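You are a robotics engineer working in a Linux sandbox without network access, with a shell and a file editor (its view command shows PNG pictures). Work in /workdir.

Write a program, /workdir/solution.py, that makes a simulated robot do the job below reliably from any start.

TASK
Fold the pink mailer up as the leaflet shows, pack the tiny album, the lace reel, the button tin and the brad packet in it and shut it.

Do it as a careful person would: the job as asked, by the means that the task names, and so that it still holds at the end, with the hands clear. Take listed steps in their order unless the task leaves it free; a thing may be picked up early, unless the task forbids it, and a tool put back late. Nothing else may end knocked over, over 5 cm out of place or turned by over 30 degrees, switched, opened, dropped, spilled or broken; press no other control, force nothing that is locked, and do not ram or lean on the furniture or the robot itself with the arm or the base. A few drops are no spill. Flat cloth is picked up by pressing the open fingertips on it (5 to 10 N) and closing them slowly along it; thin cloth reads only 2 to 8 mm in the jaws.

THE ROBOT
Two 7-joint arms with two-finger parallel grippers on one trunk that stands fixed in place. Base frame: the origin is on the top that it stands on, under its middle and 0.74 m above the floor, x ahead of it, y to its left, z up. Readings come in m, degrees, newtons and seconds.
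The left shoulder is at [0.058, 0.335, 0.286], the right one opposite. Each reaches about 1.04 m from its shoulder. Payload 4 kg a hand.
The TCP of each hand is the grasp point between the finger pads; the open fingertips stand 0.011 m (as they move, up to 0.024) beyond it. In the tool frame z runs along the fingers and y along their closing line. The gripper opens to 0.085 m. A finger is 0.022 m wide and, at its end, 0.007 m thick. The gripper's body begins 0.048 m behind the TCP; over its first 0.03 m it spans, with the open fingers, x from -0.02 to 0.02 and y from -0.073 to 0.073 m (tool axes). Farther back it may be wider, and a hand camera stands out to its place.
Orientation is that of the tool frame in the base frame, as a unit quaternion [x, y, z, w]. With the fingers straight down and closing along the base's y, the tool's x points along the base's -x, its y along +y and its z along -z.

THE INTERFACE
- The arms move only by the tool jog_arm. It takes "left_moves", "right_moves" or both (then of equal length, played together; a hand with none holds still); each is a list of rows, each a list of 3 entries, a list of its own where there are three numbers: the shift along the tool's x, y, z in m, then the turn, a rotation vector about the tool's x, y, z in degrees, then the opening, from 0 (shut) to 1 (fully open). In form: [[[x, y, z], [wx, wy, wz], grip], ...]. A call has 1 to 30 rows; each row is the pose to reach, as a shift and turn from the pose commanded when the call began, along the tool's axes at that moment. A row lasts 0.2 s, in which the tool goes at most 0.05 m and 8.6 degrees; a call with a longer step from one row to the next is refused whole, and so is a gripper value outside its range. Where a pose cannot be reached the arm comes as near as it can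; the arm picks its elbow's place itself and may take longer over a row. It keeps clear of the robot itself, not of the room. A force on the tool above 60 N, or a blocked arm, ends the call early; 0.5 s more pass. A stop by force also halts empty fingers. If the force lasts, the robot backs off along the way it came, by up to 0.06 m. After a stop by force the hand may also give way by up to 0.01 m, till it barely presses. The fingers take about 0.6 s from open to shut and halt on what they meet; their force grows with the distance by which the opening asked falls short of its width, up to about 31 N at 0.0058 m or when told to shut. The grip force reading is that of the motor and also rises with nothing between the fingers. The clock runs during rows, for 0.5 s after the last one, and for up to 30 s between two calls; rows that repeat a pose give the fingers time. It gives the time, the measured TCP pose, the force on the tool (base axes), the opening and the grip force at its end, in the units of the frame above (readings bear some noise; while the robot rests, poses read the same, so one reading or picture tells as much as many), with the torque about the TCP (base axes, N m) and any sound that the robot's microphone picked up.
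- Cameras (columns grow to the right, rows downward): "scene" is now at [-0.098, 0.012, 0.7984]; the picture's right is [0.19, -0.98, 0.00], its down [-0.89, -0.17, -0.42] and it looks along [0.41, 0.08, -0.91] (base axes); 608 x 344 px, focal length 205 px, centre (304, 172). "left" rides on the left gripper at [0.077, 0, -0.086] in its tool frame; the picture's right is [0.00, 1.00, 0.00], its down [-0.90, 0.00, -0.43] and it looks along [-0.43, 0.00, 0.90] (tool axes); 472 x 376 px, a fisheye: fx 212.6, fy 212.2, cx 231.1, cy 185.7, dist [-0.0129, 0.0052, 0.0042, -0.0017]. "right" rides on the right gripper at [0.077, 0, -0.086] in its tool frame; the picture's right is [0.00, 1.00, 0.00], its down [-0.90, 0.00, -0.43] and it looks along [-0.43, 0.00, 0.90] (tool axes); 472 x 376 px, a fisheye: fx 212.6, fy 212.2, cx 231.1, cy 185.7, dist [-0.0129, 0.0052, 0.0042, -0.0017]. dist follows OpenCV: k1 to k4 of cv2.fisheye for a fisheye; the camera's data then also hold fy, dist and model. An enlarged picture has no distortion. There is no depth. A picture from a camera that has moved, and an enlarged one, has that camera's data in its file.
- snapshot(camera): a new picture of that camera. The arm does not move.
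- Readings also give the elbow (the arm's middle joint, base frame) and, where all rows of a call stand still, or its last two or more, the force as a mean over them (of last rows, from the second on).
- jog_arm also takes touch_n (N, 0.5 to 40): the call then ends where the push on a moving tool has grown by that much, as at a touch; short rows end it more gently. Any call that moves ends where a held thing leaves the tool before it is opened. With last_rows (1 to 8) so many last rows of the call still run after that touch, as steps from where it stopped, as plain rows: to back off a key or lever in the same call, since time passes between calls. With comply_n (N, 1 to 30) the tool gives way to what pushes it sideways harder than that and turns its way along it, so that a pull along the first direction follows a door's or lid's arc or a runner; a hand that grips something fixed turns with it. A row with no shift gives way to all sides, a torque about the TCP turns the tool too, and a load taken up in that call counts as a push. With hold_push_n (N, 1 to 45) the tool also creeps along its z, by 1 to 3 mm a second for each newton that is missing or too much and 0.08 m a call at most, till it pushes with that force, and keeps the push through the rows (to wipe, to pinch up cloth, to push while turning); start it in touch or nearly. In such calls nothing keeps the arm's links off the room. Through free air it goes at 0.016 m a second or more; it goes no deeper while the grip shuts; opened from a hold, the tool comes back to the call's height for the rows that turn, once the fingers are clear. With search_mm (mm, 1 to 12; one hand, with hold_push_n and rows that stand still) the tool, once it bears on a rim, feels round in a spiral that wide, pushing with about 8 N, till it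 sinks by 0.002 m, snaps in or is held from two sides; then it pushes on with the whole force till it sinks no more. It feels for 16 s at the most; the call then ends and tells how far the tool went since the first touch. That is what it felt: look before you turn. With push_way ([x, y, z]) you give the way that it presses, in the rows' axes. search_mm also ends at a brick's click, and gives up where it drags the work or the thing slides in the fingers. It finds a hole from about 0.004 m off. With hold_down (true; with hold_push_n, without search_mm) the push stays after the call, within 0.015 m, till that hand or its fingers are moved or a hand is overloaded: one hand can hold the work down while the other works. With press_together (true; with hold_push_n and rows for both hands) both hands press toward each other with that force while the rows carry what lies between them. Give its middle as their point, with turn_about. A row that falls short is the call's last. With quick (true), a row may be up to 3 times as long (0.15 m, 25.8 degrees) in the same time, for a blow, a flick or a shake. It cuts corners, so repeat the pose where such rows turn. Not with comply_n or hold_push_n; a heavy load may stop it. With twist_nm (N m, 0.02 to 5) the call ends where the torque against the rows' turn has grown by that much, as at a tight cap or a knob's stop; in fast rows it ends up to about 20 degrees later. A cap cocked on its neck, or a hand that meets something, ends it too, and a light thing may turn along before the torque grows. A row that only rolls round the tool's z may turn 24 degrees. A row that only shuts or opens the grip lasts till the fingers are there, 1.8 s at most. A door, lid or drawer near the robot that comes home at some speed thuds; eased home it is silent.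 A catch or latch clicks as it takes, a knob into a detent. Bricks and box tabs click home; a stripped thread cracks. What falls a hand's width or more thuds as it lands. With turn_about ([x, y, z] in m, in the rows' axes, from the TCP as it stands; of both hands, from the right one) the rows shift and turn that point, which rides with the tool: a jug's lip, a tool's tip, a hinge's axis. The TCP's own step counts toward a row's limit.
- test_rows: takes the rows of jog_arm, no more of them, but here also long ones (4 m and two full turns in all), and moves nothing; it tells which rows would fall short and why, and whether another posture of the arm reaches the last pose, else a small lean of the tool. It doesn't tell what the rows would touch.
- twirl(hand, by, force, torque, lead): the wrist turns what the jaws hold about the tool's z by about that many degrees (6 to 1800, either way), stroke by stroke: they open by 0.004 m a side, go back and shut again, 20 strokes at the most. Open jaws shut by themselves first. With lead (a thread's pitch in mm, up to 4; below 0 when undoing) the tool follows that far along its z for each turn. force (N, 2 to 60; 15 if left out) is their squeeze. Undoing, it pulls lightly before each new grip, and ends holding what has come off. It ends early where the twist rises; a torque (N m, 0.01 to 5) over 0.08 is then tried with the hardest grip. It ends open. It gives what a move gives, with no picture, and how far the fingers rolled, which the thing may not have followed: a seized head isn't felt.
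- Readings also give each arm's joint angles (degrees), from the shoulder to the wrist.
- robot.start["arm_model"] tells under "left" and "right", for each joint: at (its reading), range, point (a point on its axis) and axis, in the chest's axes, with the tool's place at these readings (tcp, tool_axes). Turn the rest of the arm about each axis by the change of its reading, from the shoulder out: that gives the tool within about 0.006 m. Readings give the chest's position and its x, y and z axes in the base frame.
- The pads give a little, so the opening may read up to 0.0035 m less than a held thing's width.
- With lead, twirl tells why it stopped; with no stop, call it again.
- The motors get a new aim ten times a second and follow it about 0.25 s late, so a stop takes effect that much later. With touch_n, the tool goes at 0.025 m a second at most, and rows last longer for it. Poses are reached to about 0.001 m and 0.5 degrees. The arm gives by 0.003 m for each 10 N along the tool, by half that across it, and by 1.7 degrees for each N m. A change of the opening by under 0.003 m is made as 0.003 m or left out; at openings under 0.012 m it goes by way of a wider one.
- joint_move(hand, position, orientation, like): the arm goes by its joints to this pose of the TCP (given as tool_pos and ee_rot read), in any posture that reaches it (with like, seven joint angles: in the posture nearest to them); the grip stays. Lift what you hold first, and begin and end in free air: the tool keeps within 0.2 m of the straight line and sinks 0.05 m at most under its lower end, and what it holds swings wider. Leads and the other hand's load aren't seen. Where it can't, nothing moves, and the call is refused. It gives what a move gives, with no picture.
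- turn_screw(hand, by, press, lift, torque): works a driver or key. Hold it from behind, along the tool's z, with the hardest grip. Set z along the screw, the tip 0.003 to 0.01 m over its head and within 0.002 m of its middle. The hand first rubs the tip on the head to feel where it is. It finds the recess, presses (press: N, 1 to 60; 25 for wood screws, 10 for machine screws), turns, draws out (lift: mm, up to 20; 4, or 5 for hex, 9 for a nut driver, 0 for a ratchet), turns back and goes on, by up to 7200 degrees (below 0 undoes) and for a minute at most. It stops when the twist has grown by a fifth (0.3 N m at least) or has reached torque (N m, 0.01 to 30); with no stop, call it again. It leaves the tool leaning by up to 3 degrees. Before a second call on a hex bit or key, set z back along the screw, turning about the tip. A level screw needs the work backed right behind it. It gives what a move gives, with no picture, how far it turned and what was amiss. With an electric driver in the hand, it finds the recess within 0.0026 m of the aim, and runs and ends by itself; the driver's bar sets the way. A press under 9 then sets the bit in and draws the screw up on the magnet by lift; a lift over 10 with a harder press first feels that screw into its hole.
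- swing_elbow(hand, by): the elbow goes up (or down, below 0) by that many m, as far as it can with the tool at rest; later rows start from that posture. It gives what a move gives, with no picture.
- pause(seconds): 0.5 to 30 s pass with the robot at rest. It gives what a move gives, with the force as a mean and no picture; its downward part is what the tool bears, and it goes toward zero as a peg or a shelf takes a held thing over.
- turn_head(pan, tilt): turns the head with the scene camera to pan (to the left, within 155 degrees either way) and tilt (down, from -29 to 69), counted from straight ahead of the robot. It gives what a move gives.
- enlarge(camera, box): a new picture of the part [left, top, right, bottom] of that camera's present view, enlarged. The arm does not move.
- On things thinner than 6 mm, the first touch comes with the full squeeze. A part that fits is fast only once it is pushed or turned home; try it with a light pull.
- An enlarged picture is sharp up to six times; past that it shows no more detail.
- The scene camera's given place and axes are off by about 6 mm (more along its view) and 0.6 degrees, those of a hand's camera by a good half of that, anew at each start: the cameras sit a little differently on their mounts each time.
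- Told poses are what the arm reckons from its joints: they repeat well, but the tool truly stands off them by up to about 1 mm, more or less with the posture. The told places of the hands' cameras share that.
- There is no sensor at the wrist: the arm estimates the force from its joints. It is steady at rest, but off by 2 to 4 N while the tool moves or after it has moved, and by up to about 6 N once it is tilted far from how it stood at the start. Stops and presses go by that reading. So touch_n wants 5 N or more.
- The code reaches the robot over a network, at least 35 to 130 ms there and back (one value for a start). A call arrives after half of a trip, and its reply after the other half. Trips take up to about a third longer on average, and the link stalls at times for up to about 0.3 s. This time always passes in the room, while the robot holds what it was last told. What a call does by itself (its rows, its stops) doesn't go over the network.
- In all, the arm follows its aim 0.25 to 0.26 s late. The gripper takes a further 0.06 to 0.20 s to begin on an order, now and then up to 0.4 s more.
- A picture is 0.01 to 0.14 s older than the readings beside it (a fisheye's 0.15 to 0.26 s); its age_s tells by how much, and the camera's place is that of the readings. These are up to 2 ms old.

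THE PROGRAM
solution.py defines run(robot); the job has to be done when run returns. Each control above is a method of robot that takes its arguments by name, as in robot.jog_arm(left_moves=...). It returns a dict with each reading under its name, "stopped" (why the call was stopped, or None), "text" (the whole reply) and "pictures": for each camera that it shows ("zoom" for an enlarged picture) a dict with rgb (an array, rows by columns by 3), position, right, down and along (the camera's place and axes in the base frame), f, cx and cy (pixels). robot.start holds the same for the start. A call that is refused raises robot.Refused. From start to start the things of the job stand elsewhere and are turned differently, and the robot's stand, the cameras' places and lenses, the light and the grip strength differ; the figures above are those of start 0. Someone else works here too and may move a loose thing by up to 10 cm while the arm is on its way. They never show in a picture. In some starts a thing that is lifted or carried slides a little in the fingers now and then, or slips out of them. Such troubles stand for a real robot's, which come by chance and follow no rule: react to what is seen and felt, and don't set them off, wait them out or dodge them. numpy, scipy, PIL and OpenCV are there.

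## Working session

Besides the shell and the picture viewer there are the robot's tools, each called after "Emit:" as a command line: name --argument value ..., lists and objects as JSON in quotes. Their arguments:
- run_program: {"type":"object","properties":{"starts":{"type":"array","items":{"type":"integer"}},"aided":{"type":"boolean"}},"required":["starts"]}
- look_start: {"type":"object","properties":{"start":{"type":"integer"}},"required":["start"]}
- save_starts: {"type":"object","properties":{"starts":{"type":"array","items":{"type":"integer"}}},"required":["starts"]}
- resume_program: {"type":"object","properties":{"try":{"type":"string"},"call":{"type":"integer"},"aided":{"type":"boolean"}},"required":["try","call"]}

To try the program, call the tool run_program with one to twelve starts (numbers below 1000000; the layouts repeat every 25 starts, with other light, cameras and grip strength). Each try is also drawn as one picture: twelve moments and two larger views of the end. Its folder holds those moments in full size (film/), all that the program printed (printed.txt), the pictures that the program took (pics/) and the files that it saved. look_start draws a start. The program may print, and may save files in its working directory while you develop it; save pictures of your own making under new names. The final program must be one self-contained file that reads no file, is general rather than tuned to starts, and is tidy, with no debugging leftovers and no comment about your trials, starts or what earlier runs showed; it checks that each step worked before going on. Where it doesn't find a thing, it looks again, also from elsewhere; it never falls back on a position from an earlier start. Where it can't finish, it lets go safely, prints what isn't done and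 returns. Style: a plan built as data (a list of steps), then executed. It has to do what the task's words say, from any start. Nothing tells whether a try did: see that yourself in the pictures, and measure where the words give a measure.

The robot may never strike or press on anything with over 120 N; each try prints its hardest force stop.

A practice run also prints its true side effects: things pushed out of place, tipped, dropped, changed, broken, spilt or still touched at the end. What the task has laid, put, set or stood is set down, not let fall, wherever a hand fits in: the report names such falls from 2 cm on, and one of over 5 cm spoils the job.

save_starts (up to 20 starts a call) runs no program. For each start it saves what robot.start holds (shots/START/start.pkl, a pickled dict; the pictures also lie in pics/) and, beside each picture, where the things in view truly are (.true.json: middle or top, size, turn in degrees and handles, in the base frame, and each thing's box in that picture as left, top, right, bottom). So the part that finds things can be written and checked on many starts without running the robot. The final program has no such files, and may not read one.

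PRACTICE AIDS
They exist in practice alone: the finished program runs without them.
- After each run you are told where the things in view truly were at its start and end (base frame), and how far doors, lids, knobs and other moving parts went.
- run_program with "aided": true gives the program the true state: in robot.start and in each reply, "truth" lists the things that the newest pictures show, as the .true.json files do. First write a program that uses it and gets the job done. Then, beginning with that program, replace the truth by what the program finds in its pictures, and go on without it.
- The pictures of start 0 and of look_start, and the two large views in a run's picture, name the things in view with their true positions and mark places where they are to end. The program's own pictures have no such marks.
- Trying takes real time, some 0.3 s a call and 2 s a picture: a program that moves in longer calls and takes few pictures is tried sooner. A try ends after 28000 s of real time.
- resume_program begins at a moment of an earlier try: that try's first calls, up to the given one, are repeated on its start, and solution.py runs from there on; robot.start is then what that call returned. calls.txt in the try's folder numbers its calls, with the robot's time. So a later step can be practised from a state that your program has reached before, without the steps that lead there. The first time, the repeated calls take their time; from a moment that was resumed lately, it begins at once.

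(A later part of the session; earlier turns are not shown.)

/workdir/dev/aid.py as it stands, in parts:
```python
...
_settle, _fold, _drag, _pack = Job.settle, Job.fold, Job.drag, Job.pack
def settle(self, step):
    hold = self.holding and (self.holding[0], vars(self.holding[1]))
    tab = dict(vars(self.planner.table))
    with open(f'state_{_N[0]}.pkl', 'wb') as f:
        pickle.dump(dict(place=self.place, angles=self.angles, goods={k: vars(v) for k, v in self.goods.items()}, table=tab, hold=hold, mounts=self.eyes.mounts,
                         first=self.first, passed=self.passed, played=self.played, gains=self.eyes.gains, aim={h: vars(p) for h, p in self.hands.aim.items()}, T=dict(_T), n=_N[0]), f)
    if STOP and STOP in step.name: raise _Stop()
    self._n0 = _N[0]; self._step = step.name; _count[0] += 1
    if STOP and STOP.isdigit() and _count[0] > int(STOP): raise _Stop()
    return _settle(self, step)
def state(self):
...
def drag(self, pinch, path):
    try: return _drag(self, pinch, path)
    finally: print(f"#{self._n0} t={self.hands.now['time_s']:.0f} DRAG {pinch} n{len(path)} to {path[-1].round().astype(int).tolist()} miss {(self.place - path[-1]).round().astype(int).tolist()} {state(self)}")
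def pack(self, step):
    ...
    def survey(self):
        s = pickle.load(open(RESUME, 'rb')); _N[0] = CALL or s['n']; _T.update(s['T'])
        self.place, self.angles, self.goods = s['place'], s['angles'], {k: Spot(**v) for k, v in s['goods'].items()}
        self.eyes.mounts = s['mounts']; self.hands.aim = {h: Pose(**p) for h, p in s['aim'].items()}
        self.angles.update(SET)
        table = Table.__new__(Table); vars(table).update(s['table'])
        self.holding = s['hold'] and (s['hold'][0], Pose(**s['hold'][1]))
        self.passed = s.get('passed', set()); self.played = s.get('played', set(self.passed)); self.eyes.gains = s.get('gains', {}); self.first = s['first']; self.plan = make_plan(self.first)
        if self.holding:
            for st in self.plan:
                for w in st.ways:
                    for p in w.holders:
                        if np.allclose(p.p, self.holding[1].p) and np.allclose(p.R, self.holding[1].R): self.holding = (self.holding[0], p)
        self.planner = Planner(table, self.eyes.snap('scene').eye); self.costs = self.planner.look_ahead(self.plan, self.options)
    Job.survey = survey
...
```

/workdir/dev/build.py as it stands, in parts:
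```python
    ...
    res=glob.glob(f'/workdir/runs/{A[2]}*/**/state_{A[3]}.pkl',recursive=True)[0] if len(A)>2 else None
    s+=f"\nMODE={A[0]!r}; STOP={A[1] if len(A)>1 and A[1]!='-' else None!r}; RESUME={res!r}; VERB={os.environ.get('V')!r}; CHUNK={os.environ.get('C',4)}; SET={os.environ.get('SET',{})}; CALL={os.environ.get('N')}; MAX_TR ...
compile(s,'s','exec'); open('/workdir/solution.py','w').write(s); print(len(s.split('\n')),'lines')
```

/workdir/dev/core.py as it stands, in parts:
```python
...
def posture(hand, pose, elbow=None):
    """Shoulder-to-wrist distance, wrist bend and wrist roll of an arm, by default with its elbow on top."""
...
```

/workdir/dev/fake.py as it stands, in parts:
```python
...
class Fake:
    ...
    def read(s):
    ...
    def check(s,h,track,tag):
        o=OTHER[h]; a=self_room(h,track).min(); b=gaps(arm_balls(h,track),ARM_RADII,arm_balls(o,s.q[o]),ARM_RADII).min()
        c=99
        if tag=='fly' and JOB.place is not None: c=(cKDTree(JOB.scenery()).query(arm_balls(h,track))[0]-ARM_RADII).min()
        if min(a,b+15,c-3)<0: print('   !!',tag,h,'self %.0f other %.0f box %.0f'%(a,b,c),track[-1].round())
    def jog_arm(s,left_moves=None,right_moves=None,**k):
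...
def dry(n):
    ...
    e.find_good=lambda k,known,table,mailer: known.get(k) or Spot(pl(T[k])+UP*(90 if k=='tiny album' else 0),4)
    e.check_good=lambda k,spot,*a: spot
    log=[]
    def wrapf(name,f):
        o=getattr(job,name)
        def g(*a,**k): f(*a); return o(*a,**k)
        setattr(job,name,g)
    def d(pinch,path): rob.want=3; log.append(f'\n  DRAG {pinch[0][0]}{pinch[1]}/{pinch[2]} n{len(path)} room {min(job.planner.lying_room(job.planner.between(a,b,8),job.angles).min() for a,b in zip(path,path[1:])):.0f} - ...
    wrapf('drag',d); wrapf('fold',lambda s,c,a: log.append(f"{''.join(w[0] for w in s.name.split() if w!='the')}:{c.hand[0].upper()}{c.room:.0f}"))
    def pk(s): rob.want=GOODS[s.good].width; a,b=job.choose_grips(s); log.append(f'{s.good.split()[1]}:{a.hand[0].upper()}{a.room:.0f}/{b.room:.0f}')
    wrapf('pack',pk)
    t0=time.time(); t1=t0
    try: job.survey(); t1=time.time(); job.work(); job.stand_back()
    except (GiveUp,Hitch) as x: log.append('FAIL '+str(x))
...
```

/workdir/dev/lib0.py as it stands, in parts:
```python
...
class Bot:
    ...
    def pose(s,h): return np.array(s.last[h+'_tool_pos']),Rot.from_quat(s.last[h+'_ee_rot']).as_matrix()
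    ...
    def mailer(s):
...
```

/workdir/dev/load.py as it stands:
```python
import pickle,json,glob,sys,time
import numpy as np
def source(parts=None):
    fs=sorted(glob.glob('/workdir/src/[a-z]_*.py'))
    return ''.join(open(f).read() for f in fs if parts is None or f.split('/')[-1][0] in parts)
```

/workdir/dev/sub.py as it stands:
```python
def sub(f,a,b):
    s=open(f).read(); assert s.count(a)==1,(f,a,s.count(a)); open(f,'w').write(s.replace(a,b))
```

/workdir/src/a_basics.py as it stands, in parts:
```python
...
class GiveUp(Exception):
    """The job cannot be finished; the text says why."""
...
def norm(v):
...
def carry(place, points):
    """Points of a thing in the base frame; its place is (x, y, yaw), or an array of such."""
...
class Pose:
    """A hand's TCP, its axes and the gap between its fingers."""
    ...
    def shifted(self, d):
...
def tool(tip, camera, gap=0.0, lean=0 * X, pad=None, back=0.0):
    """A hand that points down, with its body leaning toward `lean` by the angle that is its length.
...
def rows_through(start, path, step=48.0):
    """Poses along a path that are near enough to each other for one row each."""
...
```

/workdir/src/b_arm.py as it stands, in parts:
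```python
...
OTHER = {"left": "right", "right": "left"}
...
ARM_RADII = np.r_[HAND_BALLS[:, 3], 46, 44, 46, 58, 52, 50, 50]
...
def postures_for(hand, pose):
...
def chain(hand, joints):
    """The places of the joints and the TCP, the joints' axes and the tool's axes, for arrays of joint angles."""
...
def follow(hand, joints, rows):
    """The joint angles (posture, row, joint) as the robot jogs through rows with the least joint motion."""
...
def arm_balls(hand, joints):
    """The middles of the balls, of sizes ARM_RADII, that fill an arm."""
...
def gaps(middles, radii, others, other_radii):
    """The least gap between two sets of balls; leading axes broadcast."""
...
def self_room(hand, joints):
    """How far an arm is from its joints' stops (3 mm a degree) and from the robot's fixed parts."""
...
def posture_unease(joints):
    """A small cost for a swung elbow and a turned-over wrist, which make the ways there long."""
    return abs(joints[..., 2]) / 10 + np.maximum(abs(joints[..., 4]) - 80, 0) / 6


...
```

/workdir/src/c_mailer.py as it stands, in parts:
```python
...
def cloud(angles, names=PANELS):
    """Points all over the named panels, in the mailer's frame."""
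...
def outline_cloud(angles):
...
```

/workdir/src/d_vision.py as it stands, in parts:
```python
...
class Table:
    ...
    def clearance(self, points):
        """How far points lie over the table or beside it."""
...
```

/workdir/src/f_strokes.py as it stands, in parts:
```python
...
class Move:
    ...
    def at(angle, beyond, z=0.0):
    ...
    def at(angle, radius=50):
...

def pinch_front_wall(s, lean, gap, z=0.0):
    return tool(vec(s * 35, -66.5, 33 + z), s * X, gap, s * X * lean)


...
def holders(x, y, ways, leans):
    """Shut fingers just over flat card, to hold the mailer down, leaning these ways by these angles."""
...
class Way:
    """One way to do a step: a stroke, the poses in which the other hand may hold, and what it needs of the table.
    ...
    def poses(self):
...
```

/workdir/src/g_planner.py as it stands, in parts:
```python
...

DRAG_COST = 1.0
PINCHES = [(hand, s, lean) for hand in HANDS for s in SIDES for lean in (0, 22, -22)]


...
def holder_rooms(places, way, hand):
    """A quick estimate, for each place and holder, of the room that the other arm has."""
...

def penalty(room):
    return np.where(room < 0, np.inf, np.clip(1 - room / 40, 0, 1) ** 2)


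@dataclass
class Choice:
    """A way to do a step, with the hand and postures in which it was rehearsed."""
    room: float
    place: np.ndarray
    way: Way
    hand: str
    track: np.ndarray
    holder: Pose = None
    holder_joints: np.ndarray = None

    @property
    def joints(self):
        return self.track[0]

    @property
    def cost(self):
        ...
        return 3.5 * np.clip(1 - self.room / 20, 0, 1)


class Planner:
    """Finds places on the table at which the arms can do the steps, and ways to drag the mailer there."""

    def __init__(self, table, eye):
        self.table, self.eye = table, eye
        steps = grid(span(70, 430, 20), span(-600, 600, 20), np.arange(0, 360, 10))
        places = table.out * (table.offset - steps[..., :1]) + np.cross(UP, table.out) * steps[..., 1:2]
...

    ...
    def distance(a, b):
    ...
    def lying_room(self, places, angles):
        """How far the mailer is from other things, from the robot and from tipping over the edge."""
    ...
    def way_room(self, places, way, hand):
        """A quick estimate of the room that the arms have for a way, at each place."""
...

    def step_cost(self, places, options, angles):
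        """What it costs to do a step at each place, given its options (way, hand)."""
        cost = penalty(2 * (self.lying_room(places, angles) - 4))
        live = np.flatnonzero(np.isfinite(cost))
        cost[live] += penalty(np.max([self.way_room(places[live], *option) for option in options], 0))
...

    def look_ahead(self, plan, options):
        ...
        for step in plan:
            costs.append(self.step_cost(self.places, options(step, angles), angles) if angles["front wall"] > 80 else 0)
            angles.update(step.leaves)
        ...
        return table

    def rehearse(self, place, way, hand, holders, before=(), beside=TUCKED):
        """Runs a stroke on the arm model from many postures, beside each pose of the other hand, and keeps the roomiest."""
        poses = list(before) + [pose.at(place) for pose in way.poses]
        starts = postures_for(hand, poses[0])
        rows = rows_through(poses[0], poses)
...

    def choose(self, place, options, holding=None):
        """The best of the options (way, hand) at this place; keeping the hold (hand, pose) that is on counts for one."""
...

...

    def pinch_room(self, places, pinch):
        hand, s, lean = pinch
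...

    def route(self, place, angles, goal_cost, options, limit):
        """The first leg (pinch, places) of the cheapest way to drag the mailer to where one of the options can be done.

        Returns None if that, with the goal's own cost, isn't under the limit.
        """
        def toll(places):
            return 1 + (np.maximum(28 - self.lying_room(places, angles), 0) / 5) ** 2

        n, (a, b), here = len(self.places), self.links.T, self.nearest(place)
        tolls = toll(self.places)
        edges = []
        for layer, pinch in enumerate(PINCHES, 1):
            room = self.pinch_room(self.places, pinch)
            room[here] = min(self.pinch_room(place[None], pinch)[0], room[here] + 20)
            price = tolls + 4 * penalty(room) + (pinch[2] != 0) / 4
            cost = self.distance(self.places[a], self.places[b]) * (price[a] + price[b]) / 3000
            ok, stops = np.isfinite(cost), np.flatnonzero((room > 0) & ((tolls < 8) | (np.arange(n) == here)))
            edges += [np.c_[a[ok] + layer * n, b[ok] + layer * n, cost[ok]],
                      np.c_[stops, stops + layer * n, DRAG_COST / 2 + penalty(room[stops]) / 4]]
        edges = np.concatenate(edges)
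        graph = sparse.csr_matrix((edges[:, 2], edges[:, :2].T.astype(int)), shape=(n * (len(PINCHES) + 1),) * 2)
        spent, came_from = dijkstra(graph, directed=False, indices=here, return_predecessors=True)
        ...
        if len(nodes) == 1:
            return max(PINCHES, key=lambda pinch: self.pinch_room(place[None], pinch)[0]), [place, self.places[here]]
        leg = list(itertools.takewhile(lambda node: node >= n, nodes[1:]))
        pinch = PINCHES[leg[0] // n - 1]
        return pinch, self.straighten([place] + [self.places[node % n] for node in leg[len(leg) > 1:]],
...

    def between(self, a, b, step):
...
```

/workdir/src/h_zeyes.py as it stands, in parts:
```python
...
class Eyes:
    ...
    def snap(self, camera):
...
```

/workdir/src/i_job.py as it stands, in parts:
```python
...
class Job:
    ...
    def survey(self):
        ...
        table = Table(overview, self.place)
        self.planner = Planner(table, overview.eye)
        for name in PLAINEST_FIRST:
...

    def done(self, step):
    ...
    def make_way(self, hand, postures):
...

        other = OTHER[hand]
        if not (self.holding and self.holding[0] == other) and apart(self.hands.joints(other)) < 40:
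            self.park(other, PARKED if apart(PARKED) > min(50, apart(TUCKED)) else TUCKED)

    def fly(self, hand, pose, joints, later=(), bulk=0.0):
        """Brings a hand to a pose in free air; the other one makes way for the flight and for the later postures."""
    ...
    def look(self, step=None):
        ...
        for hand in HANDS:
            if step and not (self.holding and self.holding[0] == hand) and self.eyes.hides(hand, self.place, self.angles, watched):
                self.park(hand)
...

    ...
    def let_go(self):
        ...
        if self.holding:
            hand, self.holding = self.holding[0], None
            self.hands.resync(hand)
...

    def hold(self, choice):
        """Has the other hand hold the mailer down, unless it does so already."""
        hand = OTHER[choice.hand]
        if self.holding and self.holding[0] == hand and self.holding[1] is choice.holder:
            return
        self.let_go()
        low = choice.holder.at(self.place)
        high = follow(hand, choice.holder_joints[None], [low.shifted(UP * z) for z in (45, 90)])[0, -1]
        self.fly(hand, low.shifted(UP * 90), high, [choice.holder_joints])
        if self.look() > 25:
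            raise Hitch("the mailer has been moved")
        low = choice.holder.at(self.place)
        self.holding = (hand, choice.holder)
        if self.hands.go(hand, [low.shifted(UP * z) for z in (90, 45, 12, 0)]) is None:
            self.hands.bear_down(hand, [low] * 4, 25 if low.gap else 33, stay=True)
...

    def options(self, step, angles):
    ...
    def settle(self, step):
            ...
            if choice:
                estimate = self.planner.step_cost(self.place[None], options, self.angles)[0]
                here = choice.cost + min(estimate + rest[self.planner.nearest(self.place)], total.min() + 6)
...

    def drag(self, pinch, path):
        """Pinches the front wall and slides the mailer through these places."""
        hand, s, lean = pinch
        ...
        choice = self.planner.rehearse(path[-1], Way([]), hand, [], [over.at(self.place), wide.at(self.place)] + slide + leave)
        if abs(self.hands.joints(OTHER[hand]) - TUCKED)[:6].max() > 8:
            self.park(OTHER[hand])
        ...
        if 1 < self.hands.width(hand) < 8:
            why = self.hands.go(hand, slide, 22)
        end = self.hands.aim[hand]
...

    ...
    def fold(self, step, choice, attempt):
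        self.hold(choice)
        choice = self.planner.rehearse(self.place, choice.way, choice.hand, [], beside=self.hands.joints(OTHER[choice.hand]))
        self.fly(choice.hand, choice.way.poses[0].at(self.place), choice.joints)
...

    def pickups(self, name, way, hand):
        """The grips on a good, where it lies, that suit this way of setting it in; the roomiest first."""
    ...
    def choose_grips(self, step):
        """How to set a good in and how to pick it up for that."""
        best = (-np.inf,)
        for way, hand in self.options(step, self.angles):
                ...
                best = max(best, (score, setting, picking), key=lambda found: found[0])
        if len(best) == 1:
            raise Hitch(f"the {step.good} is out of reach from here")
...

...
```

```bash
cd /workdir && python3 - <<'E'
exec(open('/workdir/dev/sub.py').read())
f='/workdir/src/g_planner.py'
sub(f,'''    def route(self, place, angles, goal_cost, options, limit):
        """The first leg (pinch, places) of the cheapest way to drag the mailer to where one of the options can be done.

        Returns None if that, with the goal's own cost, isn't under the limit.
        """
''','''    def route(self, place, angles, goal_cost, options, limit):
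        """The first drag (pinch, places, rehearsal) of the cheapest way to where one of the options can be done.

        Returns None if that, with the goal's own cost, isn't under the limit.
        """
        pinches = list(PINCHES)
        while pinches and (leg := self.first_leg(place, angles, goal_cost, options, limit, pinches)):
            (hand, s, lean), path = leg
            places = np.concatenate([path[:1]] + [self.between(a, b, 20)[1:] for a, b in zip(path, path[1:])])
            grip, over = pinch_front_wall(s, lean, 0), pinch_front_wall(s, lean, 0).shifted(UP * 75)
            choice = self.rehearse(place, Way([]), hand, [], [over.at(place), *map(grip.at, places), over.at(places[-1])])
            if choice.room > 3:
                return (s, lean), places[1:], choice
            pinches.remove(leg[0])
        return None

    def first_leg(self, place, angles, goal_cost, options, limit, pinches):
''')
sub(f,"enumerate(PINCHES, 1)","enumerate(pinches, 1)")
sub(f,"(len(PINCHES) + 1)","(len(pinches) + 1)")
sub(f,"max(PINCHES, key","max(pinches, key")
sub(f,"PINCHES[leg[0] // n - 1]","pinches[leg[0] // n - 1]")
f='/workdir/src/i_job.py'
s=open(f).read(); a=s.index('    def drag'); b=s.index('        if abs(self.hands.joints(OTHER[hand]) - TUCKED)')
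s=s[:a]+'''    def drag(self, pinch, places, choice):
        """Pinches the front wall and slides the mailer through these places."""
        hand = choice.hand
        grip, wide, over = (pinch_front_wall(*pinch, gap).shifted(UP * z) for gap, z in ((0, 1), (42, 0), (42, 75)))
        self.let_go()
'''+s[b:]
open(f,'w').write(s)
sub(f,"why = self.hands.go(hand, slide, 22)","why = self.hands.go(hand, [grip.at(place) for place in places], 22)")
sub('/workdir/src/f_strokes.py',"def pinch_front_wall(s, lean, gap, z=0.0):\n    return tool(vec(s * 35, -66.5, 33 + z)","def pinch_front_wall(s, lean, gap):\n    return tool(vec(s * 35, -66.5, 33)")
f='/workdir/dev/fake.py'
s=open(f).read(); a=s.index('    def d(pinch,path)'); b=s.index("    wrapf('drag'")
s=s[:a]+'''    def d(pinch,path,c): rob.want=3; log.append(f'\\n  DRAG {c.hand[0]}{pinch[0]}/{pinch[1]} a{c.room:.0f} room {job.planner.lying_room(path,job.angles).min():.0f} -> {path[-1].round().astype(int).tolist()}')
'''+s[b:]
s=s.replace("track[-1].round())","track[-1].round(),LOG[-1].strip()[:14] if LOG else '',[f.function for f in __import__('inspect').stack()[3:8] if f.function in vars(Job)][:2])").replace("    log=[]\n","    global LOG; LOG=log=[]\n")
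open(f,'w').write(s)
f='/workdir/dev/aid.py'
sub(f,"def drag(self, pinch, path):\n    try: return _drag(self, pinch, path)","def drag(self, pinch, path, choice):\n    try: return _drag(self, pinch, path, choice)")
sub(f,"DRAG {pinch} n{len(path)} to {path[-1].round().astype(int).tolist()} miss {(self.place - path[-1]).round().astype(int).tolist()} {state(self)}","DRAG {choice.hand[0]}{choice.room:.0f} to {path[-1].round().astype(int).tolist()} miss {Planner.distance(self.place, path[-1]):.0f}")
E
export OMP_NUM_THREADS=1; (python3 dev/fake.py 7 16 18 > /tmp/a.txt 2>&1 &  python3 dev/fake.py 22 24 19 > /tmp/b.txt 2>&1; wait); cat /tmp/a.txt /tmp/b.txt | cut -c1-200
```

```text
   !! fly left self -7 other -13 box 61 [ 67.  67. -48.  35.  47.  89. 177.] flfei:L30 ['fly', 'fly']
   !! jog left self -7 other -13 box 99 [ 54.  73. -42.  40.  30.  66. 103.] flfei:L30 ['play', 'fold']
7 [244, -297, 88] edge 442 cpu 7+17 sim 661 flights 114 hfwu:R20 ffw:R59 
  DRAG r1/22 a44 room 46 -> [333, -439, -90] lbw:L49 fbw:L64 flbei:L48 flfei:L30 frbei:R51 
  DRAG r1/22 a55 room 52 -> [373, -419, -80] frfei:R34 hliwu:L77 
  DRAG r1/22 a38 room 51 -> [373, -399, -100] rlsi:L39 hriwu:R96 
  DRAG r1/0 a15 room 32 -> [372, -39, -40] rrsi:R24 album:L96/34 reel:R55/36 tin:R61/96 packet:L96/78 
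  DRAG l1/0 a36 room 42 -> [372, -239, -80] bt:L23 flwi:L27 frwi:R36 
  DRAG l1/0 a36 room 53 -> [372, -219, -120] sl:R33
   !! fly left self -9 other -14 box 61 [ 67.  67. -48.  35.  47.  90. 178.] flfei:L28 ['fly', 'fly']
   !! jog left self -9 other -15 box 99 [ 54.  73. -42.  39.  30.  67. 104.] flfei:L28 ['play', 'fold']
   !! fly left self 101 other 288 box -15 [ 52.  37.   0. 104.  12.  68.  15.] packet:L95/96 ['fly', 'fly']
   !! fly left self 101 other 288 box -15 [52. 27. -0. 97. 11. 83. 18.] packet:L95/96 ['fly', 'fly']
16 [317, -195, 88] edge 442 cpu 7+15 sim 671 flights 121 hfwu:R26 ffw:R40 
  DRAG r1/22 a55 room 16 -> [330, -442, -90] lbw:L48 fbw:L60 flbei:L48 flfei:L28 frbei:R51 
  DRAG r1/22 a55 room 72 -> [330, -482, 270] frfei:R32 hliwu:L71 
  DRAG r1/22 a37 room 51 -> [370, -402, 260] rlsi:L39 hriwu:R95 
  DRAG r1/22 a33 room 32 -> [372, -62, 320] rrsi:R20 album:R45/60 reel:R47/96 tin:R67/96 packet:L95/96 
  DRAG l1/0 a33 room 47 -> [371, -242, -80] bt:L25 flwi:L28 frwi:R38 
  DRAG l1/0 a33 room 53 -> [371, -222, -120] sl:R32
   !! fly right self 27 other 60 box -14 [ 11.  40. -23.  94.  27.  37. 153.] album:R82/65 ['fly', 'fly']
   !! fly right self 27 other 447 box -14 [ -3.  34. -29.  94.  23.  43. 166.] album:R82/65 ['fly', 'fly']
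   !! fly right self 124 other 505 box -7 [ 17.  42.  -0.  82.   6.  52. 124.] tin:R94/96 ['fly', 'fly']
   !! fly right self 124 other 505 box -7 [  8.  38.  -1.  78.   5.  59. 134.] tin:R94/96 ['fly', 'fly']
18 [254, -181, -27] edge 392 cpu 4+14 sim 621 flights 104 hfwu:R11 ffw:R54 
  DRAG l-1/0 a29 room 21 -> [341, -301, -130] lbw:R54 fbw:R21 
  DRAG l1/0 a6 room 25 -> [440, -141, -80] flbei:L48 flfei:L43 frbei:R48 
  DRAG r1/0 a65 room 25 -> [460, -181, -80] frfei:R22 hliwu:L86 rlsi:L39 
  DRAG r1/0 a67 room 25 -> [440, -41, -90] hriwu:R55 rrsi:R14 album:R82/65 reel:R96/61 tin:R94/96 packet:R96/91 bt:L65 flwi:L19 
  DRAG r1/0 a64 room 30 -> [440, -141, -90] frwi:R23 sl:R40
   !! jog left self -47 other 173 box 99 [ 113.   60.   56.  115. -118.   38.  -92.] hfwu:R45 ['hold', 'fold']
   !! jog left self -47 other 196 box 99 [ 113.   60.   56.  115. -118.   38.  -92.] hfwu:R45 ['hold', 'fold']
   !! jog left self -45 other 76 box 99 [ 116.   45.   60.  113.  -89.   32. -112.] ffw:R57 ['let_go', 'hold']
   !! fly left self 48 other 46 box -3 [  70.   63.   17.   37.  -19.   72. -159.] frbei:R35 ['fly', 'fly']
   !! fly left self 46 other 128 box -1 [  68.   49.   17.   55.  -18.   69. -152.] hliwu:L73 ['fly', 'park']
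   !! fly left self 48 other 421 box -14 [ 29.  37.   0. 105.  -5.  68.  -6.] album:L81/96 ['fly', 'fly']
   !! fly left self 119 other 421 box -14 [ 21.  30.   3. 105.  -1.  75.   2.] album:L81/96 ['fly', 'fly']
22 [245, -171, 112] edge 442 cpu 7+17 sim 666 flights 110 hfwu:R45 ffw:R57 
  DRAG r-1/0 a34 room 27 -> [353, -178, 270] lbw:L28 fbw:L41 flbei:L27 flfei:L26 
  DRAG r1/0 a13 room 51 -> [375, -397, -80] frbei:R35 frfei:R26 hliwu:L73 
  DRAG r1/22 a39 room 51 -> [375, -397, -100] rlsi:L39 hriwu:R96 
  DRAG r1/0 a15 room 30 -> [372, -37, -40] rrsi:R25 album:L81/96 reel:R56/88 tin:L96/50 packet:R48/64 
  DRAG l1/0 a27 room 47 -> [374, -257, -90] bt:L72 flwi:L53 frwi:R29 
  DRAG l1/0 a27 room 53 -> [374, -257, -130] sl:R32
   !! fly right self -36 other 65 box 10 [145.  53.  55.  91.   8.  80. -27.] frwi:L34 ['fly', 'fly']
   !! fly right self -35 other 63 box 30 [-15.   0.   0.  95.   0.  70. -26.] DRAG r1/0 a68  ['fly', 'fly']
   !! fly right self -63 other -18 box -16 [132.  72.  65.  69.  -9.  89. 162.] sl:L27 ['fly', 'fly']
   !! fly right self -70 other -38 box 90 [ 58.  36.  33.  72.  -4.  89. 156.] sl:L27 ['fly', 'park']
24 [205, -105, 106] edge 444 cpu 7+19 sim 659 flights 108 hfwu:R26 ffw:R45 
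  DRAG r-1/0 a38 room 21 -> [354, -120, 270] lbw:L38 fbw:L55 flbei:L33 flfei:L28 
  DRAG r1/0 a30 room 36 -> [374, -120, -50] frbei:R48 frfei:R24 hliwu:L19 
  DRAG r1/0 a38 room 43 -> [374, -120, -100] rlsi:L36 
  DRAG r1/0 a40 room 30 -> [374, 20, 270] hriwu:R45 rrsi:R19 album:R86/30 reel:L65/29 tin:R83/96 packet:L34/96 bt:L41 
  DRAG r1/0 a40 room 45 -> [374, -120, -100] flwi:L26 
  DRAG r1/0 a37 room 32 -> [194, 80, 340] frwi:L34 
  DRAG r1/0 a68 room 38 -> [234, 60, -30] sl:L27
   !! fly left self 31 other 53 box -2 [  65.   63.    0.   37.   -3.   71. -165.] frfei:R26 ['fly', 'fly']
   !! fly left self 30 other 127 box -1 [  61.   48.   -0.   55.   -3.   68. -160.] hliwu:L72 ['fly', 'park']
   !! fly left self 41 other 426 box 2 [ 38.  20.   0. 131.  27.  20. 115.] album:L96/30 ['fly', 'fly']
   !! fly left self 41 other 426 box 2 [ 14.   9.  -9. 131.  16.  29. 142.] album:L96/30 ['fly', 'fly']
   !! fly right self 131 other 159 box 1 [64. 35. -0. 98. -3. 38. 12.] reel:R55/96 ['fly', 'fly']
   !! fly right self 131 other 159 box 1 [64. 22.  1. 74. -2. 73. 11.] reel:R55/96 ['fly', 'fly']
   !! fly left self 52 other 357 box 2 [ 47.   4.  -2. 106.  21.  92.  43.] packet:L96/45 ['fly', 'fly']
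19 [214, -178, 79] edge 442 cpu 7+17 sim 665 flights 119 hfwu:R9 ffw:R38 
  DRAG r1/0 a15 room 27 -> [353, -419, -90] lbw:L52 fbw:L57 flbei:L48 flfei:L43 frbei:R50 
  DRAG r1/22 a54 room 52 -> [373, -399, -80] frfei:R26 hliwu:L72 
  DRAG r1/22 a38 room 51 -> [373, -399, -100] rlsi:L39 hriwu:R96 
  DRAG r1/0 a15 room 20 -> [372, -39, -40] rrsi:R24 album:L96/30 reel:R55/96 tin:L96/74 packet:L96/45 
  DRAG l1/0 a25 room 35 -> [372, -259, -90] bt:L72 flwi:L53 frwi:R29 
  DRAG l1/0 a25 room 53 -> [372, -259, -130] sl:R32
```

```bash
cd /workdir && python3 - <<'E'
exec(open('/workdir/dev/sub.py').read())
f='/workdir/src/g_planner.py'
s=open(f).read(); a=s.index('    def choose('); b=s.index('    def pinch_room')
s=s[:a]+'''    def choose(self, place, options, hold=None):
        """The best of the options (way, hand) at this place; keeping the hold that is on counts for one."""
        def keeps(way, hand):
            return bool(hold) and hold.hand != hand and any(pose is hold.pose for pose in way.holders)

        rooms = [self.way_room(place[None], *option)[0] for option in options]
        order = sorted(range(len(options)), key=lambda i: -rooms[i] - 30 * keeps(*options[i]))
        best = None
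        for way, hand in (options[i] for i in order[:6] if rooms[i] > -40):
            choice = keeps(way, hand) and self.rehearse(place, way, hand, beside=hold.joints)
            if not choice or choice.room < 22:
                ranks = np.argsort(-np.minimum(holder_rooms(place[None], way, hand)[0], 60), kind="stable") if way.holders else []
                anew = self.rehearse(place, way, hand, [way.holders[i] for i in ranks[:4]])
                choice = choice if choice and choice.room > anew.room - 5 else anew
            if best is None or choice.room > best.room + 5:
                best = choice
            if best.room > 20:
                break
        return best if best and best.room > 0 else None

'''+s[b:]
open(f,'w').write(s)
sub(f,"def rehearse(self, place, way, hand, holders, before=(), beside=TUCKED):","def rehearse(self, place, way, hand, holders=(), before=(), beside=TUCKED):")
sub(f,"self.rehearse(place, Way([]), hand, [], [over.at(place)","self.rehearse(place, Way([]), hand, before=[over.at(place)")
sub(f,'''class Planner:
''','''@dataclass
class Hold:
    """A hand that bears down on the mailer: its pose in the mailer's frame, and its posture."""
    hand: str
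    pose: Pose
    joints: np.ndarray


class Planner:
''')
sub(f,'''    def __init__(self, table, eye):
        self.table, self.eye = table, eye
''','''    def __init__(self, table, eye, goods):
        self.table, self.eye, self.goods = table, eye, goods
''')
sub(f,'''    def step_cost(self, places, options, angles):
        """What it costs to do a step at each place, given its options (way, hand)."""
        cost = penalty(2 * (self.lying_room(places, angles) - 4))
''','''    def step_cost(self, places, step, options, angles):
        """What it costs to do a step at each place, given its options (way, hand)."""
        cost = penalty(2 * (self.lying_room(places, angles) - 4)) + np.clip((320 - norm(places[:, :2])) / 50, 0, 3)
        if step.good:
            cost += 3 * penalty(norm((carry(places, outline_cloud(angles)) - self.goods[step.good].place)[..., :2]).min(-1) / 2.8)
''')
sub(f,"self.step_cost(self.places, options(step, angles), angles)","self.step_cost(self.places, step, options(step, angles), angles)")
f='/workdir/src/i_job.py'
sub(f,"Planner(table, overview.eye)","Planner(table, overview.eye, self.goods)")
sub(f,"step_cost(self.place[None], options","step_cost(self.place[None], step, options")
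s=open(f).read()
s=s.replace("self.holding and self.holding[0] == other","self.holding and self.holding.hand == other").replace("self.holding and self.holding[0] == hand)","self.holding and self.holding.hand == hand)").replace("hand, self.holding = self.holding[0], None","hand, self.holding = self.holding.hand, None")
open(f,'w').write(s)
sub(f,'''        """Has the other hand hold the mailer down, unless it does so already."""
        hand = OTHER[choice.hand]
        if self.holding and self.holding[0] == hand and self.holding[1] is choice.holder:
            return
''','''        """Has the other hand hold the mailer down."""
        hand = OTHER[choice.hand]
''')
sub(f,"self.holding = (hand, choice.holder)","self.holding = Hold(hand, choice.holder, choice.holder_joints)")
sub(f,'''        self.hold(choice)
        choice = self.planner.rehearse(self.place, choice.way, choice.hand, [], beside''','''        if choice.holder:
            self.hold(choice)
        choice = self.planner.rehearse(self.place, choice.way, choice.hand, beside''')
s=open(f).read(); a=s.index('        best = (-np.inf,)'); b=s.index('        if len(best) == 1:')
s=s[:a]+'''        best, mailer = (-np.inf,), cKDTree(carry(self.place, cloud(self.angles)))
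        for way, hand in self.options(step, self.angles):
            setting = self.planner.rehearse(self.place, way, hand)
            for room, place, grip in self.pickups(step.good, way, hand)[:24:2 if GOODS[step.good].round else 1]:
                picking = self.planner.rehearse(place, Way([Move([grip.shifted(UP * CARRY_HEIGHT), grip])]), hand)
                clear = (mailer.query(arm_balls(hand, picking.track))[0] - ARM_RADII).min()
                score = min(setting.room, picking.room, room, 2 * clear, 30) - abs(setting.joints - picking.joints).max() / 15
                best = max(best, (score, setting, picking), key=lambda found: found[0])
'''+s[b:]
open(f,'w').write(s)
f='/workdir/dev/aid.py'
sub(f,"hold = self.holding and (self.holding[0], vars(self.holding[1]))","hold = self.holding and (self.holding.hand, vars(self.holding.pose))")
sub(f,"self.holding = s['hold'] and (s['hold'][0], Pose(**s['hold'][1]))","self.holding = s['hold'] and Hold(s['hold'][0], Pose(**s['hold'][1]), self.hands.joints(s['hold'][0]))")
sub(f,"if np.allclose(p.p, self.holding[1].p) and np.allclose(p.R, self.holding[1].R): self.holding = (self.holding[0], p)","if np.allclose(p.p, self.holding.pose.p) and np.allclose(p.R, self.holding.pose.R): self.holding.pose = p")
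sub(f,"Planner(table, self.eyes.snap('scene').eye)","Planner(table, self.eyes.snap('scene').eye, self.goods)")
E
grep -n "holding\[" src/*; bash dev/dryall.sh
```

```text
0 [312,-195,128] edge 492 cpu 10+16 sim 636 flights 105..  | r-1/0 a31 r27>[403,-279,270].....  | r-1/0 a31 r53>[423,-259,-70]..  | r1/0 a43 r21>[422,-19,-100].........  | r1/0 a91 r52>[422,21,280]..  
1 [270,-137,56] edge 442 cpu 8+16 sim 639 flights 106 hfwu:L16.  | l1/0 a89 r20>[352,-160,-90]....  | r-1/0 a39 r55>[372,-100,310]..  | r1/0 a43 r51>[372,-100,-100]..  | r1/0 a46 r50>[372,40,270].......  | l1/0 a23 r52>[372,-260,-90]..  | l1/0 a23 r53>[372,-260,230].  
2 [346,-187,83] edge 491 cpu 10+14 sim 639 flights 109..  | r1/0 a24 r20>[402,-280,-90].....  | r-1/0 a28 r52>[422,-380,-80]....  | r-1/0 a32 r36>[421,-20,-100].......  | r-1/0 a83 r39>[422,-100,-80]..  
3 [372,-248,125] edge 542 cpu 11+14 sim 587 flights 93 hfwu:R9.  | r-1/0 a90 r25>[452,-58,270]..... frfei:R16...  | r1/0 a93 r65>[451,142,-90].........  
4 [289,-185,80] edge 443 cpu 9+17 sim 649 flights 107 hfwu:R15.  | r-1/0 a20 r21>[352,-221,-90]....  | l1/0 a40 r22>[372,-162,-50]...  | l1/0 a58 r25>[372,-222,-100]..  | r-1/0 a35 r25>[372,-82,320] rrsi:R18  | l1/0 a23 r35>[372,-262,-90] album:L19/96. tin:L12/64....  | l1/0 a23 r53>[372,-262,230].  
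5 [250,-165,53] edge 442 cpu 9+15 sim 626 flights 104..  | l1/0 a83 r27>[352,-160,-90]....  | r-1/0 a39 r55>[372,-100,-50]..  | r1/0 a43 r51>[372,-100,-100]..  | r1/0 a46 r50>[372,40,270].......  | l1/0 a24 r52>[372,-260,-90]..  | l1/0 a24 r53>[372,-260,-130].  
6 [204,-138,143] edge 437 cpu 8+17 sim 672 flights 119 hfwu:R11.  | r1/0 a19 r27>[351,-436,-89]..... frfei:R18.  | r1/22 a37 r51>[371,-396,-99]..  | r-1/22 a29 r50>[366,44,271]......  | l1/0 a24 r52>[369,-256,-89]..  | l1/0 a24 r53>[369,-256,-129].  
7 [244,-297,88] edge 442 cpu 8+17 sim 672 flights 116..  | r1/22 a44 r46>[333,-439,-90].....  | r1/22 a55 r52>[373,-419,-80]..  | r1/22 a38 r51>[373,-399,-100]..  | r1/0 a15 r32>[372,-39,-40]...  | l1/0 a36 r42>[372,-239,-80].....  | l1/0 a36 r53>[372,-219,-120].  
8 [255,-185,75] edge 494 cpu 10+14 sim 620 flights 102..  | r1/0 a25 r20>[403,-281,-90].....  | r-1/0 a29 r52>[423,-381,280]....  | r1/0 a43 r38>[424,-61,-50]..  | r1/0 a51 r50>[424,-161,-90]..... frwi:R18.  
9 [273,-261,69] edge 440 cpu 8+15 sim 643 flights 107..  | r1/0 a19 r27>[350,-440,-90]..... frfei:R18.  | r1/22 a37 r51>[370,-400,260]..  | r1/22 a32 r25>[370,-40,320]..  | l1/0 a22 r38>[370,-260,-90]. tin:L12/30....  | l1/0 a22 r53>[370,-260,230].  
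10 [200,-165,-176] edge 441 cpu 8+22 sim 663 flights 115. ffw:L10  | l1/-22 a33 r18>[354,-357,-90].....  | r1/22 a32 r52>[374,-397,-80]..  | r1/22 a38 r51>[374,-397,-100]..  | r1/22 a38 r24>[235,-438,290] rrsi:R16  | r1/22 a11 r31>[373,-237,-90].......  | l1/0 a40 r53>[373,-217,-120]. !! fl7/62/2 fl7/25/3
11 [169,-81,37] edge 342 cpu 6+18 sim 664 flights 103. ffw:R13  | l1/0 a96 r25>[319,-36,-105]...  | r-1/0 a92 r20>[404,49,-135].  | r-1/0 a79 r28>[503,120,-125]...  | r-1/0 a79 r27>[390,7,-135].  | r-1/0 a96 r63>[362,35,-135].  | r-1/0 a96 r50>[446,92,-95].........  
12 [299,-174,65] edge 492 cpu 10+13 sim 588 flights 91..  | r1/0 a23 r25>[401,-282,-90].....  | r-1/0 a28 r52>[420,-382,280].... rrsi:R15...  | r1/0 a36 r50>[421,-162,-90]... frwi:R17.  
13 [298,-162,100] edge 494 cpu 10+15 sim 631 flights 100..  | r-1/0 a51 r40>[383,-164,269]....  | r1/0 a23 r51>[421,-384,-91].....  | r-1/0 a34 r50>[424,-24,259].......  | r-1/0 a96 r39>[425,36,-81]..  
14 [213,-74,62] edge 340 cpu 5+14 sim 654 flights 105..  | l1/0 a96 r25>[332,-23,-105]...  | r-1/0 a96 r15>[403,48,-135].  | r-1/0 a96 r32>[488,104,-115]...  | r-1/0 a96 r22>[432,76,-125]..  | r-1/0 a96 r35>[446,90,-95].........  
15 [322,-129,98] edge 541 cpu 11+13 sim 602 flights 94..  | r-1/0 a74 r20>[432,-158,270].....  | r1/0 a53 r45>[472,-318,-80]............  | r1/0 a58 r53>[472,-298,-110].  
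16 [317,-195,88] edge 442 cpu 7+14 sim 678 flights 122..  | r1/22 a55 r16>[330,-442,-90].....  | r1/22 a55 r72>[330,-482,270]..  | r1/22 a37 r51>[370,-402,260]..  | r1/22 a33 r32>[372,-62,320]....  | l1/0 a33 r47>[371,-242,-80]....  | l1/0 a33 r53>[371,-222,-120].  
17 [257,-251,97] edge 441 cpu 7+17 sim 669 flights 113..  | r-1/0 a22 r27>[351,-200,270]....  | r-1/0 a26 r35>[371,100,-90]...  | r-1/0 a96 r40>[371,-40,-90]..  | r-1/0 a23 r40>[371,260,-90].. reel:R12/12.  | r-1/0 a23 r40>[371,-120,-100]...  | r-1/0 a69 r22>[371,140,-80]..  
18 [254,-181,-27] edge 392 cpu 5+13 sim 618 flights 94 hfwu:R11.  | l-1/0 a29 r21>[341,-301,-130]..  | l1/0 a6 r22>[460,-201,-80]......  | r1/0 a64 r29>[400,19,-90].......  | r1/0 a64 r30>[440,-141,-90]...  
19 [214,-178,79] edge 442 cpu 8+18 sim 673 flights 116 hfwu:R9.  | r1/0 a15 r27>[353,-419,-90].....  | r1/22 a54 r52>[373,-399,-80]..  | r1/22 a38 r51>[373,-399,-100]..  | r1/0 a15 r20>[372,-39,-40]..  | l1/0 a25 r35>[372,-259,-90]. tin:L15/63....  | l1/0 a25 r53>[372,-259,-130]. !! fl31/53/-2 fl30/127/-1
20 [360,-261,118] edge 542 cpu 11+17 sim 591 flights 95 hfwu:R9.  | r-1/0 a81 r27>[453,-159,270].....  | r1/0 a66 r45>[472,-79,-90].... rrsi:R15.......  | r1/0 a68 r60>[412,-79,-90].  
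21 [358,-247,144] edge 539 cpu 11+14 sim 586 flights 92..  | r-1/0 a49 r47>[432,-256,271].....  | r1/0 a41 r52>[472,-315,-79]............  | r1/0 a58 r53>[472,-295,-109].  
22 [245,-171,112] edge 442 cpu 8+18 sim 654 flights 103..  | r-1/0 a34 r27>[353,-178,270]....  | r1/0 a13 r51>[375,-397,-80]...  | r1/22 a39 r51>[375,-397,-100]..  | r1/0 a15 r30>[372,-37,-40].  | l1/0 a27 r47>[374,-257,-90].. tin:L16/41....  | l1/0 a27 r53>[374,-257,-130]. !! jl-47/173/99 jl-47/196/99 jl-45/76/99 fl48/46/-3
24 [205,-105,106] edge 444 cpu 8+17 sim 646 flights 110..  | r-1/0 a38 r21>[354,-120,270]....  | r1/0 a30 r36>[374,-120,-50].. hliwu:L19  | r1/0 a38 r43>[374,-120,-100]. hriwu:R18  | r1/0 a40 r38>[374,20,310]...  | l1/0 a37 r50>[374,-240,-80].....  | l1/0 a37 r53>[374,-220,-120].  
  
```

```bash
cd /workdir && cat > /tmp/d.py <<'E'
import sys; sys.argv=['x']
exec(open('/workdir/dev/fake.py').read())
_h=Job.hold
def hold(self,c):
    hand=OTHER[c.hand]; low=c.holder.at(self.place); print(c.room,c.holder_joints.round(),self_room(hand,c.holder_joints),chain(hand,c.holder_joints)[0][7].round(),low.p.round())
    print(follow(hand,c.holder_joints[None],[low.shifted(UP*z) for z in (45,90)]).round())
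    _h(self,c); print(self.hands.joints(hand).round()); raise GiveUp('x')
Job.hold=hold
dry(22)
E
python3 /tmp/d.py
```

```text
45.36243514028911 [  63.   47.  -21.  115.  -52.  -23. -130.] 79.4978338837079 [ 211. -219.   30.] [ 211. -219.   30.]
[[[  68.   39.  -13.  115.  -63.  -14. -122.]
  [  91.   33.   20.  114.  -87.    5. -105.]]]
   !! jog left self -47 other 173 box 99 [ 113.   60.   56.  115. -118.   38.  -92.] hfwu:R45 ['hold', 'hold']
   !! jog left self -47 other 196 box 99 [ 113.   60.   56.  115. -118.   38.  -92.] hfwu:R45 ['hold', 'hold']
[ 113.   60.   56.  115. -118.   38.  -92.]
22 [245, -171, 112] edge 442 cpu 9+0 sim 41 flights 13 hfwu:R45 FAIL x
```

```bash
cd /workdir && python3 - <<'E'
exec(open('/workdir/dev/sub.py').read())
f='/workdir/src/g_planner.py'
s=open(f).read(); a=s.index('        starts = postures_for(hand, poses[0])'); b=s.index('    def choose(')
s=s[:a]+'''        tracks, room, unease = tracks_through(hand, poses)
        balls = arm_balls(hand, tracks)
        room = np.minimum(room, (self.table.clearance(balls[:, :, -8:]) - 70).min((1, 2)))
        best, other = None, OTHER[hand]
        for pose in holders or [None]:
            others, other_room, other_unease = (beside[None, None], np.inf, 0) if pose is None else tracks_through(
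                other, [pose.at(place).shifted(UP * z) for z in HOLDER_HEIGHTS])
            apart = gaps(balls[:, None], ARM_RADII, arm_balls(other, others[:, -1])[None, :, None], ARM_RADII).min(-1)
            rooms = np.minimum(np.minimum(room[:, None], apart), other_room)
            i, j = np.unravel_index((np.minimum(rooms, 45) - unease[:, None] - other_unease).argmax(), rooms.shape)
            if best is None or rooms[i, j] > best.room + 10 and best.room < 30:
                best = Choice(rooms[i, j], place, way, hand, tracks[i], pose, others[j])
        return best

'''+s[b:]
open(f,'w').write(s)
sub(f,'''def penalty(room):''','''def tracks_through(hand, poses):
    """An arm's joint angles through these poses from many postures; with each track's least room and its unease."""
    starts, rows = postures_for(hand, poses[0]), rows_through(poses[0], poses)
    tracks = np.concatenate([starts[:, None], follow(hand, starts, rows[1:])], 1)
    strayed = norm(chain(hand, tracks)[0][:, :, 7] - np.array([row.p for row in rows])).max(1) > 3
    tracks = tracks[:, np.unique(np.linspace(0, len(rows) - 1, 24).astype(int))]
    return tracks, np.where(strayed, -99, self_room(hand, tracks).min(1)), posture_unease(tracks).mean(1)


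def penalty(room):''')
sub(f,"    holder_joints: np.ndarray = None","    holder_track: np.ndarray = None")
sub(f,"DRAG_COST = 1.0\n","DRAG_COST = 1.0\nHOLDER_HEIGHTS = (90, 45, 12, 0)\n")
sub('/workdir/src/b_arm.py','''    """A small cost for a swung elbow and a turned-over wrist, which make the ways there long."""
    return abs(joints[..., 2]) / 10 + np.maximum(abs(joints[..., 4]) - 80, 0) / 6
''','''    """A small cost for a swung elbow and a turned-over wrist, which take long to get to, and a straight wrist, which drifts."""
    return abs(joints[..., 2]) / 10 + np.maximum(abs(joints[..., 4]) - 80, 0) / 6 + np.maximum(22 - abs(joints[..., 5]), 0)
''')
f='/workdir/src/i_job.py'
sub(f,'''        low = choice.holder.at(self.place)
        high = follow(hand, choice.holder_joints[None], [low.shifted(UP * z) for z in (45, 90)])[0, -1]
        self.fly(hand, low.shifted(UP * 90), high, [choice.holder_joints])
''','''        self.fly(hand, choice.holder.at(self.place).shifted(UP * HOLDER_HEIGHTS[0]), choice.holder_track[0], choice.holder_track)
''')
sub(f,"Hold(hand, choice.holder, choice.holder_joints)","Hold(hand, choice.holder, choice.holder_track[-1])")
sub(f,"for z in (90, 45, 12, 0)]) is None","for z in HOLDER_HEIGHTS]) is None")
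E
bash dev/dryall.sh | cut -c1-330 | sed -e 's/ a[0-9][0-9] / /g' -e 's/ edge [0-9]* cpu / /'; T=3 python3 dev/build.py vision
```

```text
0 [312,-195,128] 11+16 sim 633 flights 105..  | r-1/0 r27>[403,-279,270].....  | r-1/0 r53>[423,-259,-70]..  | r1/0 r21>[422,-19,-100].........  | r1/0 r52>[422,21,280]..  
1 [270,-137,56] 8+17 sim 642 flights 106 hfwu:L16.  | l1/0 r20>[352,-160,-90]....  | r-1/0 r55>[372,-100,310]..  | r1/0 r51>[372,-100,-100]..  | r1/0 r50>[372,40,270].......  | l1/0 r52>[372,-260,-90]..  | l1/0 r53>[372,-260,230].  
2 [346,-187,83] 10+15 sim 640 flights 111..  | r1/0 r20>[402,-280,-90].....  | r-1/0 r52>[422,-380,-80]....  | r-1/0 r36>[421,-20,-100].......  | r-1/0 r39>[422,-100,-80]..  
3 [372,-248,125] 11+15 sim 578 flights 89 hfwu:R9.  | r-1/0 r25>[452,-58,270]..... frfei:R16...  | r1/0 r65>[451,142,-90].........  
4 [289,-185,80] 8+19 sim 662 flights 109 hfwu:R15.  | r-1/0 r21>[352,-221,-90]....  | l1/0 r22>[372,-162,-50]...  | l1/0 r25>[372,-222,-100]..  | r-1/0 r25>[372,-82,320] rrsi:R18  | l1/0 r35>[372,-262,-90] album:L19/130. tin:L12/64....  | l1/0 r53>[372,-262,230].  
5 [250,-165,53] 9+16 sim 628 flights 103..  | l1/0 r27>[352,-160,-90]....  | r-1/0 r55>[372,-100,-50]..  | r1/0 r51>[372,-100,-100]..  | r1/0 r50>[372,40,270].......  | l1/0 r52>[372,-260,-90]..  | l1/0 r53>[372,-260,-130].  
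6 [204,-138,143] 9+17 sim 678 flights 122 hfwu:R11.  | r1/0 r27>[351,-436,-89]..... frfei:R18.  | r1/22 r51>[371,-396,-99]..  | r-1/22 r50>[366,44,271]......  | l1/0 r52>[369,-256,-89]..  | l1/0 r53>[369,-256,-129].  
7 [244,-297,88] 8+17 sim 671 flights 119 hfwu:R13.  | r1/22 r46>[333,-439,-90].....  | r1/22 r52>[373,-419,-80]..  | r1/22 r51>[373,-399,-100]..  | r1/0 r32>[372,-39,-40]...  | l1/0 r42>[372,-239,-80].....  | l1/0 r53>[372,-219,-120].  
8 [255,-185,75] 10+14 sim 615 flights 101..  | r1/0 r20>[403,-281,-90].....  | r-1/0 r52>[423,-381,280]....  | r1/0 r38>[424,-61,-50]..  | r1/0 r50>[424,-161,-90]..... frwi:R18.  
9 [273,-261,69] 8+14 sim 651 flights 111..  | r1/0 r27>[350,-440,-90]..... frfei:R18.  | r1/22 r51>[370,-400,260]..  | r1/22 r25>[370,-40,320]..  | l1/0 r38>[370,-260,-90]. tin:L12/30....  | l1/0 r53>[370,-260,230].  
10 [200,-165,-176] 9+23 sim 672 flights 118. ffw:L10  | l1/-22 r18>[354,-357,-90].....  | r1/22 r52>[374,-397,-80]..  | r1/22 r51>[374,-397,-100]..  | r1/22 r24>[235,-438,290] rrsi:R15  | r1/22 r31>[373,-237,-90].......  | l1/0 r53>[373,-217,-120]. !! fl7/62/2 fl7/25/3
11 [169,-81,37] 6+17 sim 661 flights 103. ffw:R13  | l1/0 a106 r25>[319,-36,-105]...  | r-1/0 r20>[404,49,-135].  | r-1/0 r28>[503,120,-125]...  | r-1/0 r27>[390,7,-135].  | r-1/0 a160 r63>[362,35,-135].  | r-1/0 a165 r50>[446,92,-95].........  
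12 [299,-174,65] 10+13 sim 590 flights 93..  | r1/0 r25>[401,-282,-90].....  | r-1/0 r52>[420,-382,280].... rrsi:R15...  | r1/0 r50>[421,-162,-90]... frwi:R17.  
13 [298,-162,100] 10+16 sim 629 flights 103..  | r-1/0 r40>[383,-164,269]....  | r1/0 r51>[421,-384,-91].....  | r-1/0 r50>[424,-24,259].......  | r-1/0 a131 r39>[425,36,-81]..  
14 [213,-74,62] 6+15 sim 658 flights 108..  | l1/0 a103 r25>[332,-23,-105]...  | r-1/0 a103 r15>[403,48,-135].  | r-1/0 a115 r32>[488,104,-115]...  | r-1/0 a115 r22>[432,76,-125]..  | r-1/0 a153 r35>[446,90,-95].........  
15 [322,-129,98] 12+16 sim 608 flights 97..  | r-1/0 r20>[432,-158,270].....  | r1/0 r45>[472,-318,-80]............  | r1/0 r53>[472,-298,-110].  
16 [317,-195,88] 8+16 sim 681 flights 125..  | r1/22 r16>[330,-442,-90].....  | r1/22 r72>[330,-482,270]..  | r1/22 r51>[370,-402,260]..  | r1/22 r32>[372,-62,320]....  | l1/0 r47>[371,-242,-80]....  | l1/0 r53>[371,-222,-120].  
17 [257,-251,97] 8+19 sim 676 flights 114..  | r-1/0 r27>[351,-200,270]....  | r-1/0 r35>[371,100,-90]...  | r-1/0 r40>[371,-40,-90]..  | r-1/0 r40>[371,260,-90].. reel:R12/12.  | r-1/0 r40>[371,-120,-100]...  | r-1/0 r22>[371,140,-80]..  
18 [254,-181,-27] 6+14 sim 615 flights 93 hfwu:R11.  | l-1/0 r21>[341,-301,-130]..  | l1/0 a6 r22>[460,-201,-80]......  | r1/0 r29>[400,19,-90].......  | r1/0 r30>[440,-141,-90]...  
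19 [214,-178,79] 8+18 sim 680 flights 121 hfwu:R9.  | r1/0 r27>[353,-419,-90].....  | r1/22 r52>[373,-399,-80]..  | r1/22 r51>[373,-399,-100]..  | r1/0 r20>[372,-39,-40]..  | l1/0 r35>[372,-259,-90]. tin:L15/26....  | l1/0 r53>[372,-259,-130]. !! fl30/53/-2 fl30/127/-1
20 [360,-261,118] 11+17 sim 594 flights 97 hfwu:R9.  | r-1/0 r27>[453,-159,270].....  | r1/0 r45>[472,-79,-90].... rrsi:R15.......  | r1/0 r60>[412,-79,-90].  
21 [358,-247,144] 11+13 sim 595 flights 96..  | r-1/0 r47>[432,-256,271].....  | r1/0 r52>[472,-315,-79]............  | r1/0 r53>[472,-295,-109].  
22 [245,-171,112] 8+17 sim 656 flights 106..  | r-1/0 r27>[353,-178,270]....  | r1/0 r51>[375,-397,-80]...  | r1/22 r51>[375,-397,-100]..  | r1/0 r30>[372,-37,-40].  | l1/0 r47>[374,-257,-90].. tin:L16/41....  | l1/0 r53>[374,-257,-130]. !! fl47/44/-3 fl46/128/-1
24 [205,-105,106] 9+17 sim 663 flights 113..  | r-1/0 r21>[354,-120,270]....  | r1/0 r36>[374,-120,-50].. hliwu:L19  | r1/0 r43>[374,-120,-100]. hriwu:R18  | r1/0 r38>[374,20,310]...  | l1/0 r50>[374,-240,-80].....  | l1/0 r53>[374,-220,-120].  
  
2095 lines
```

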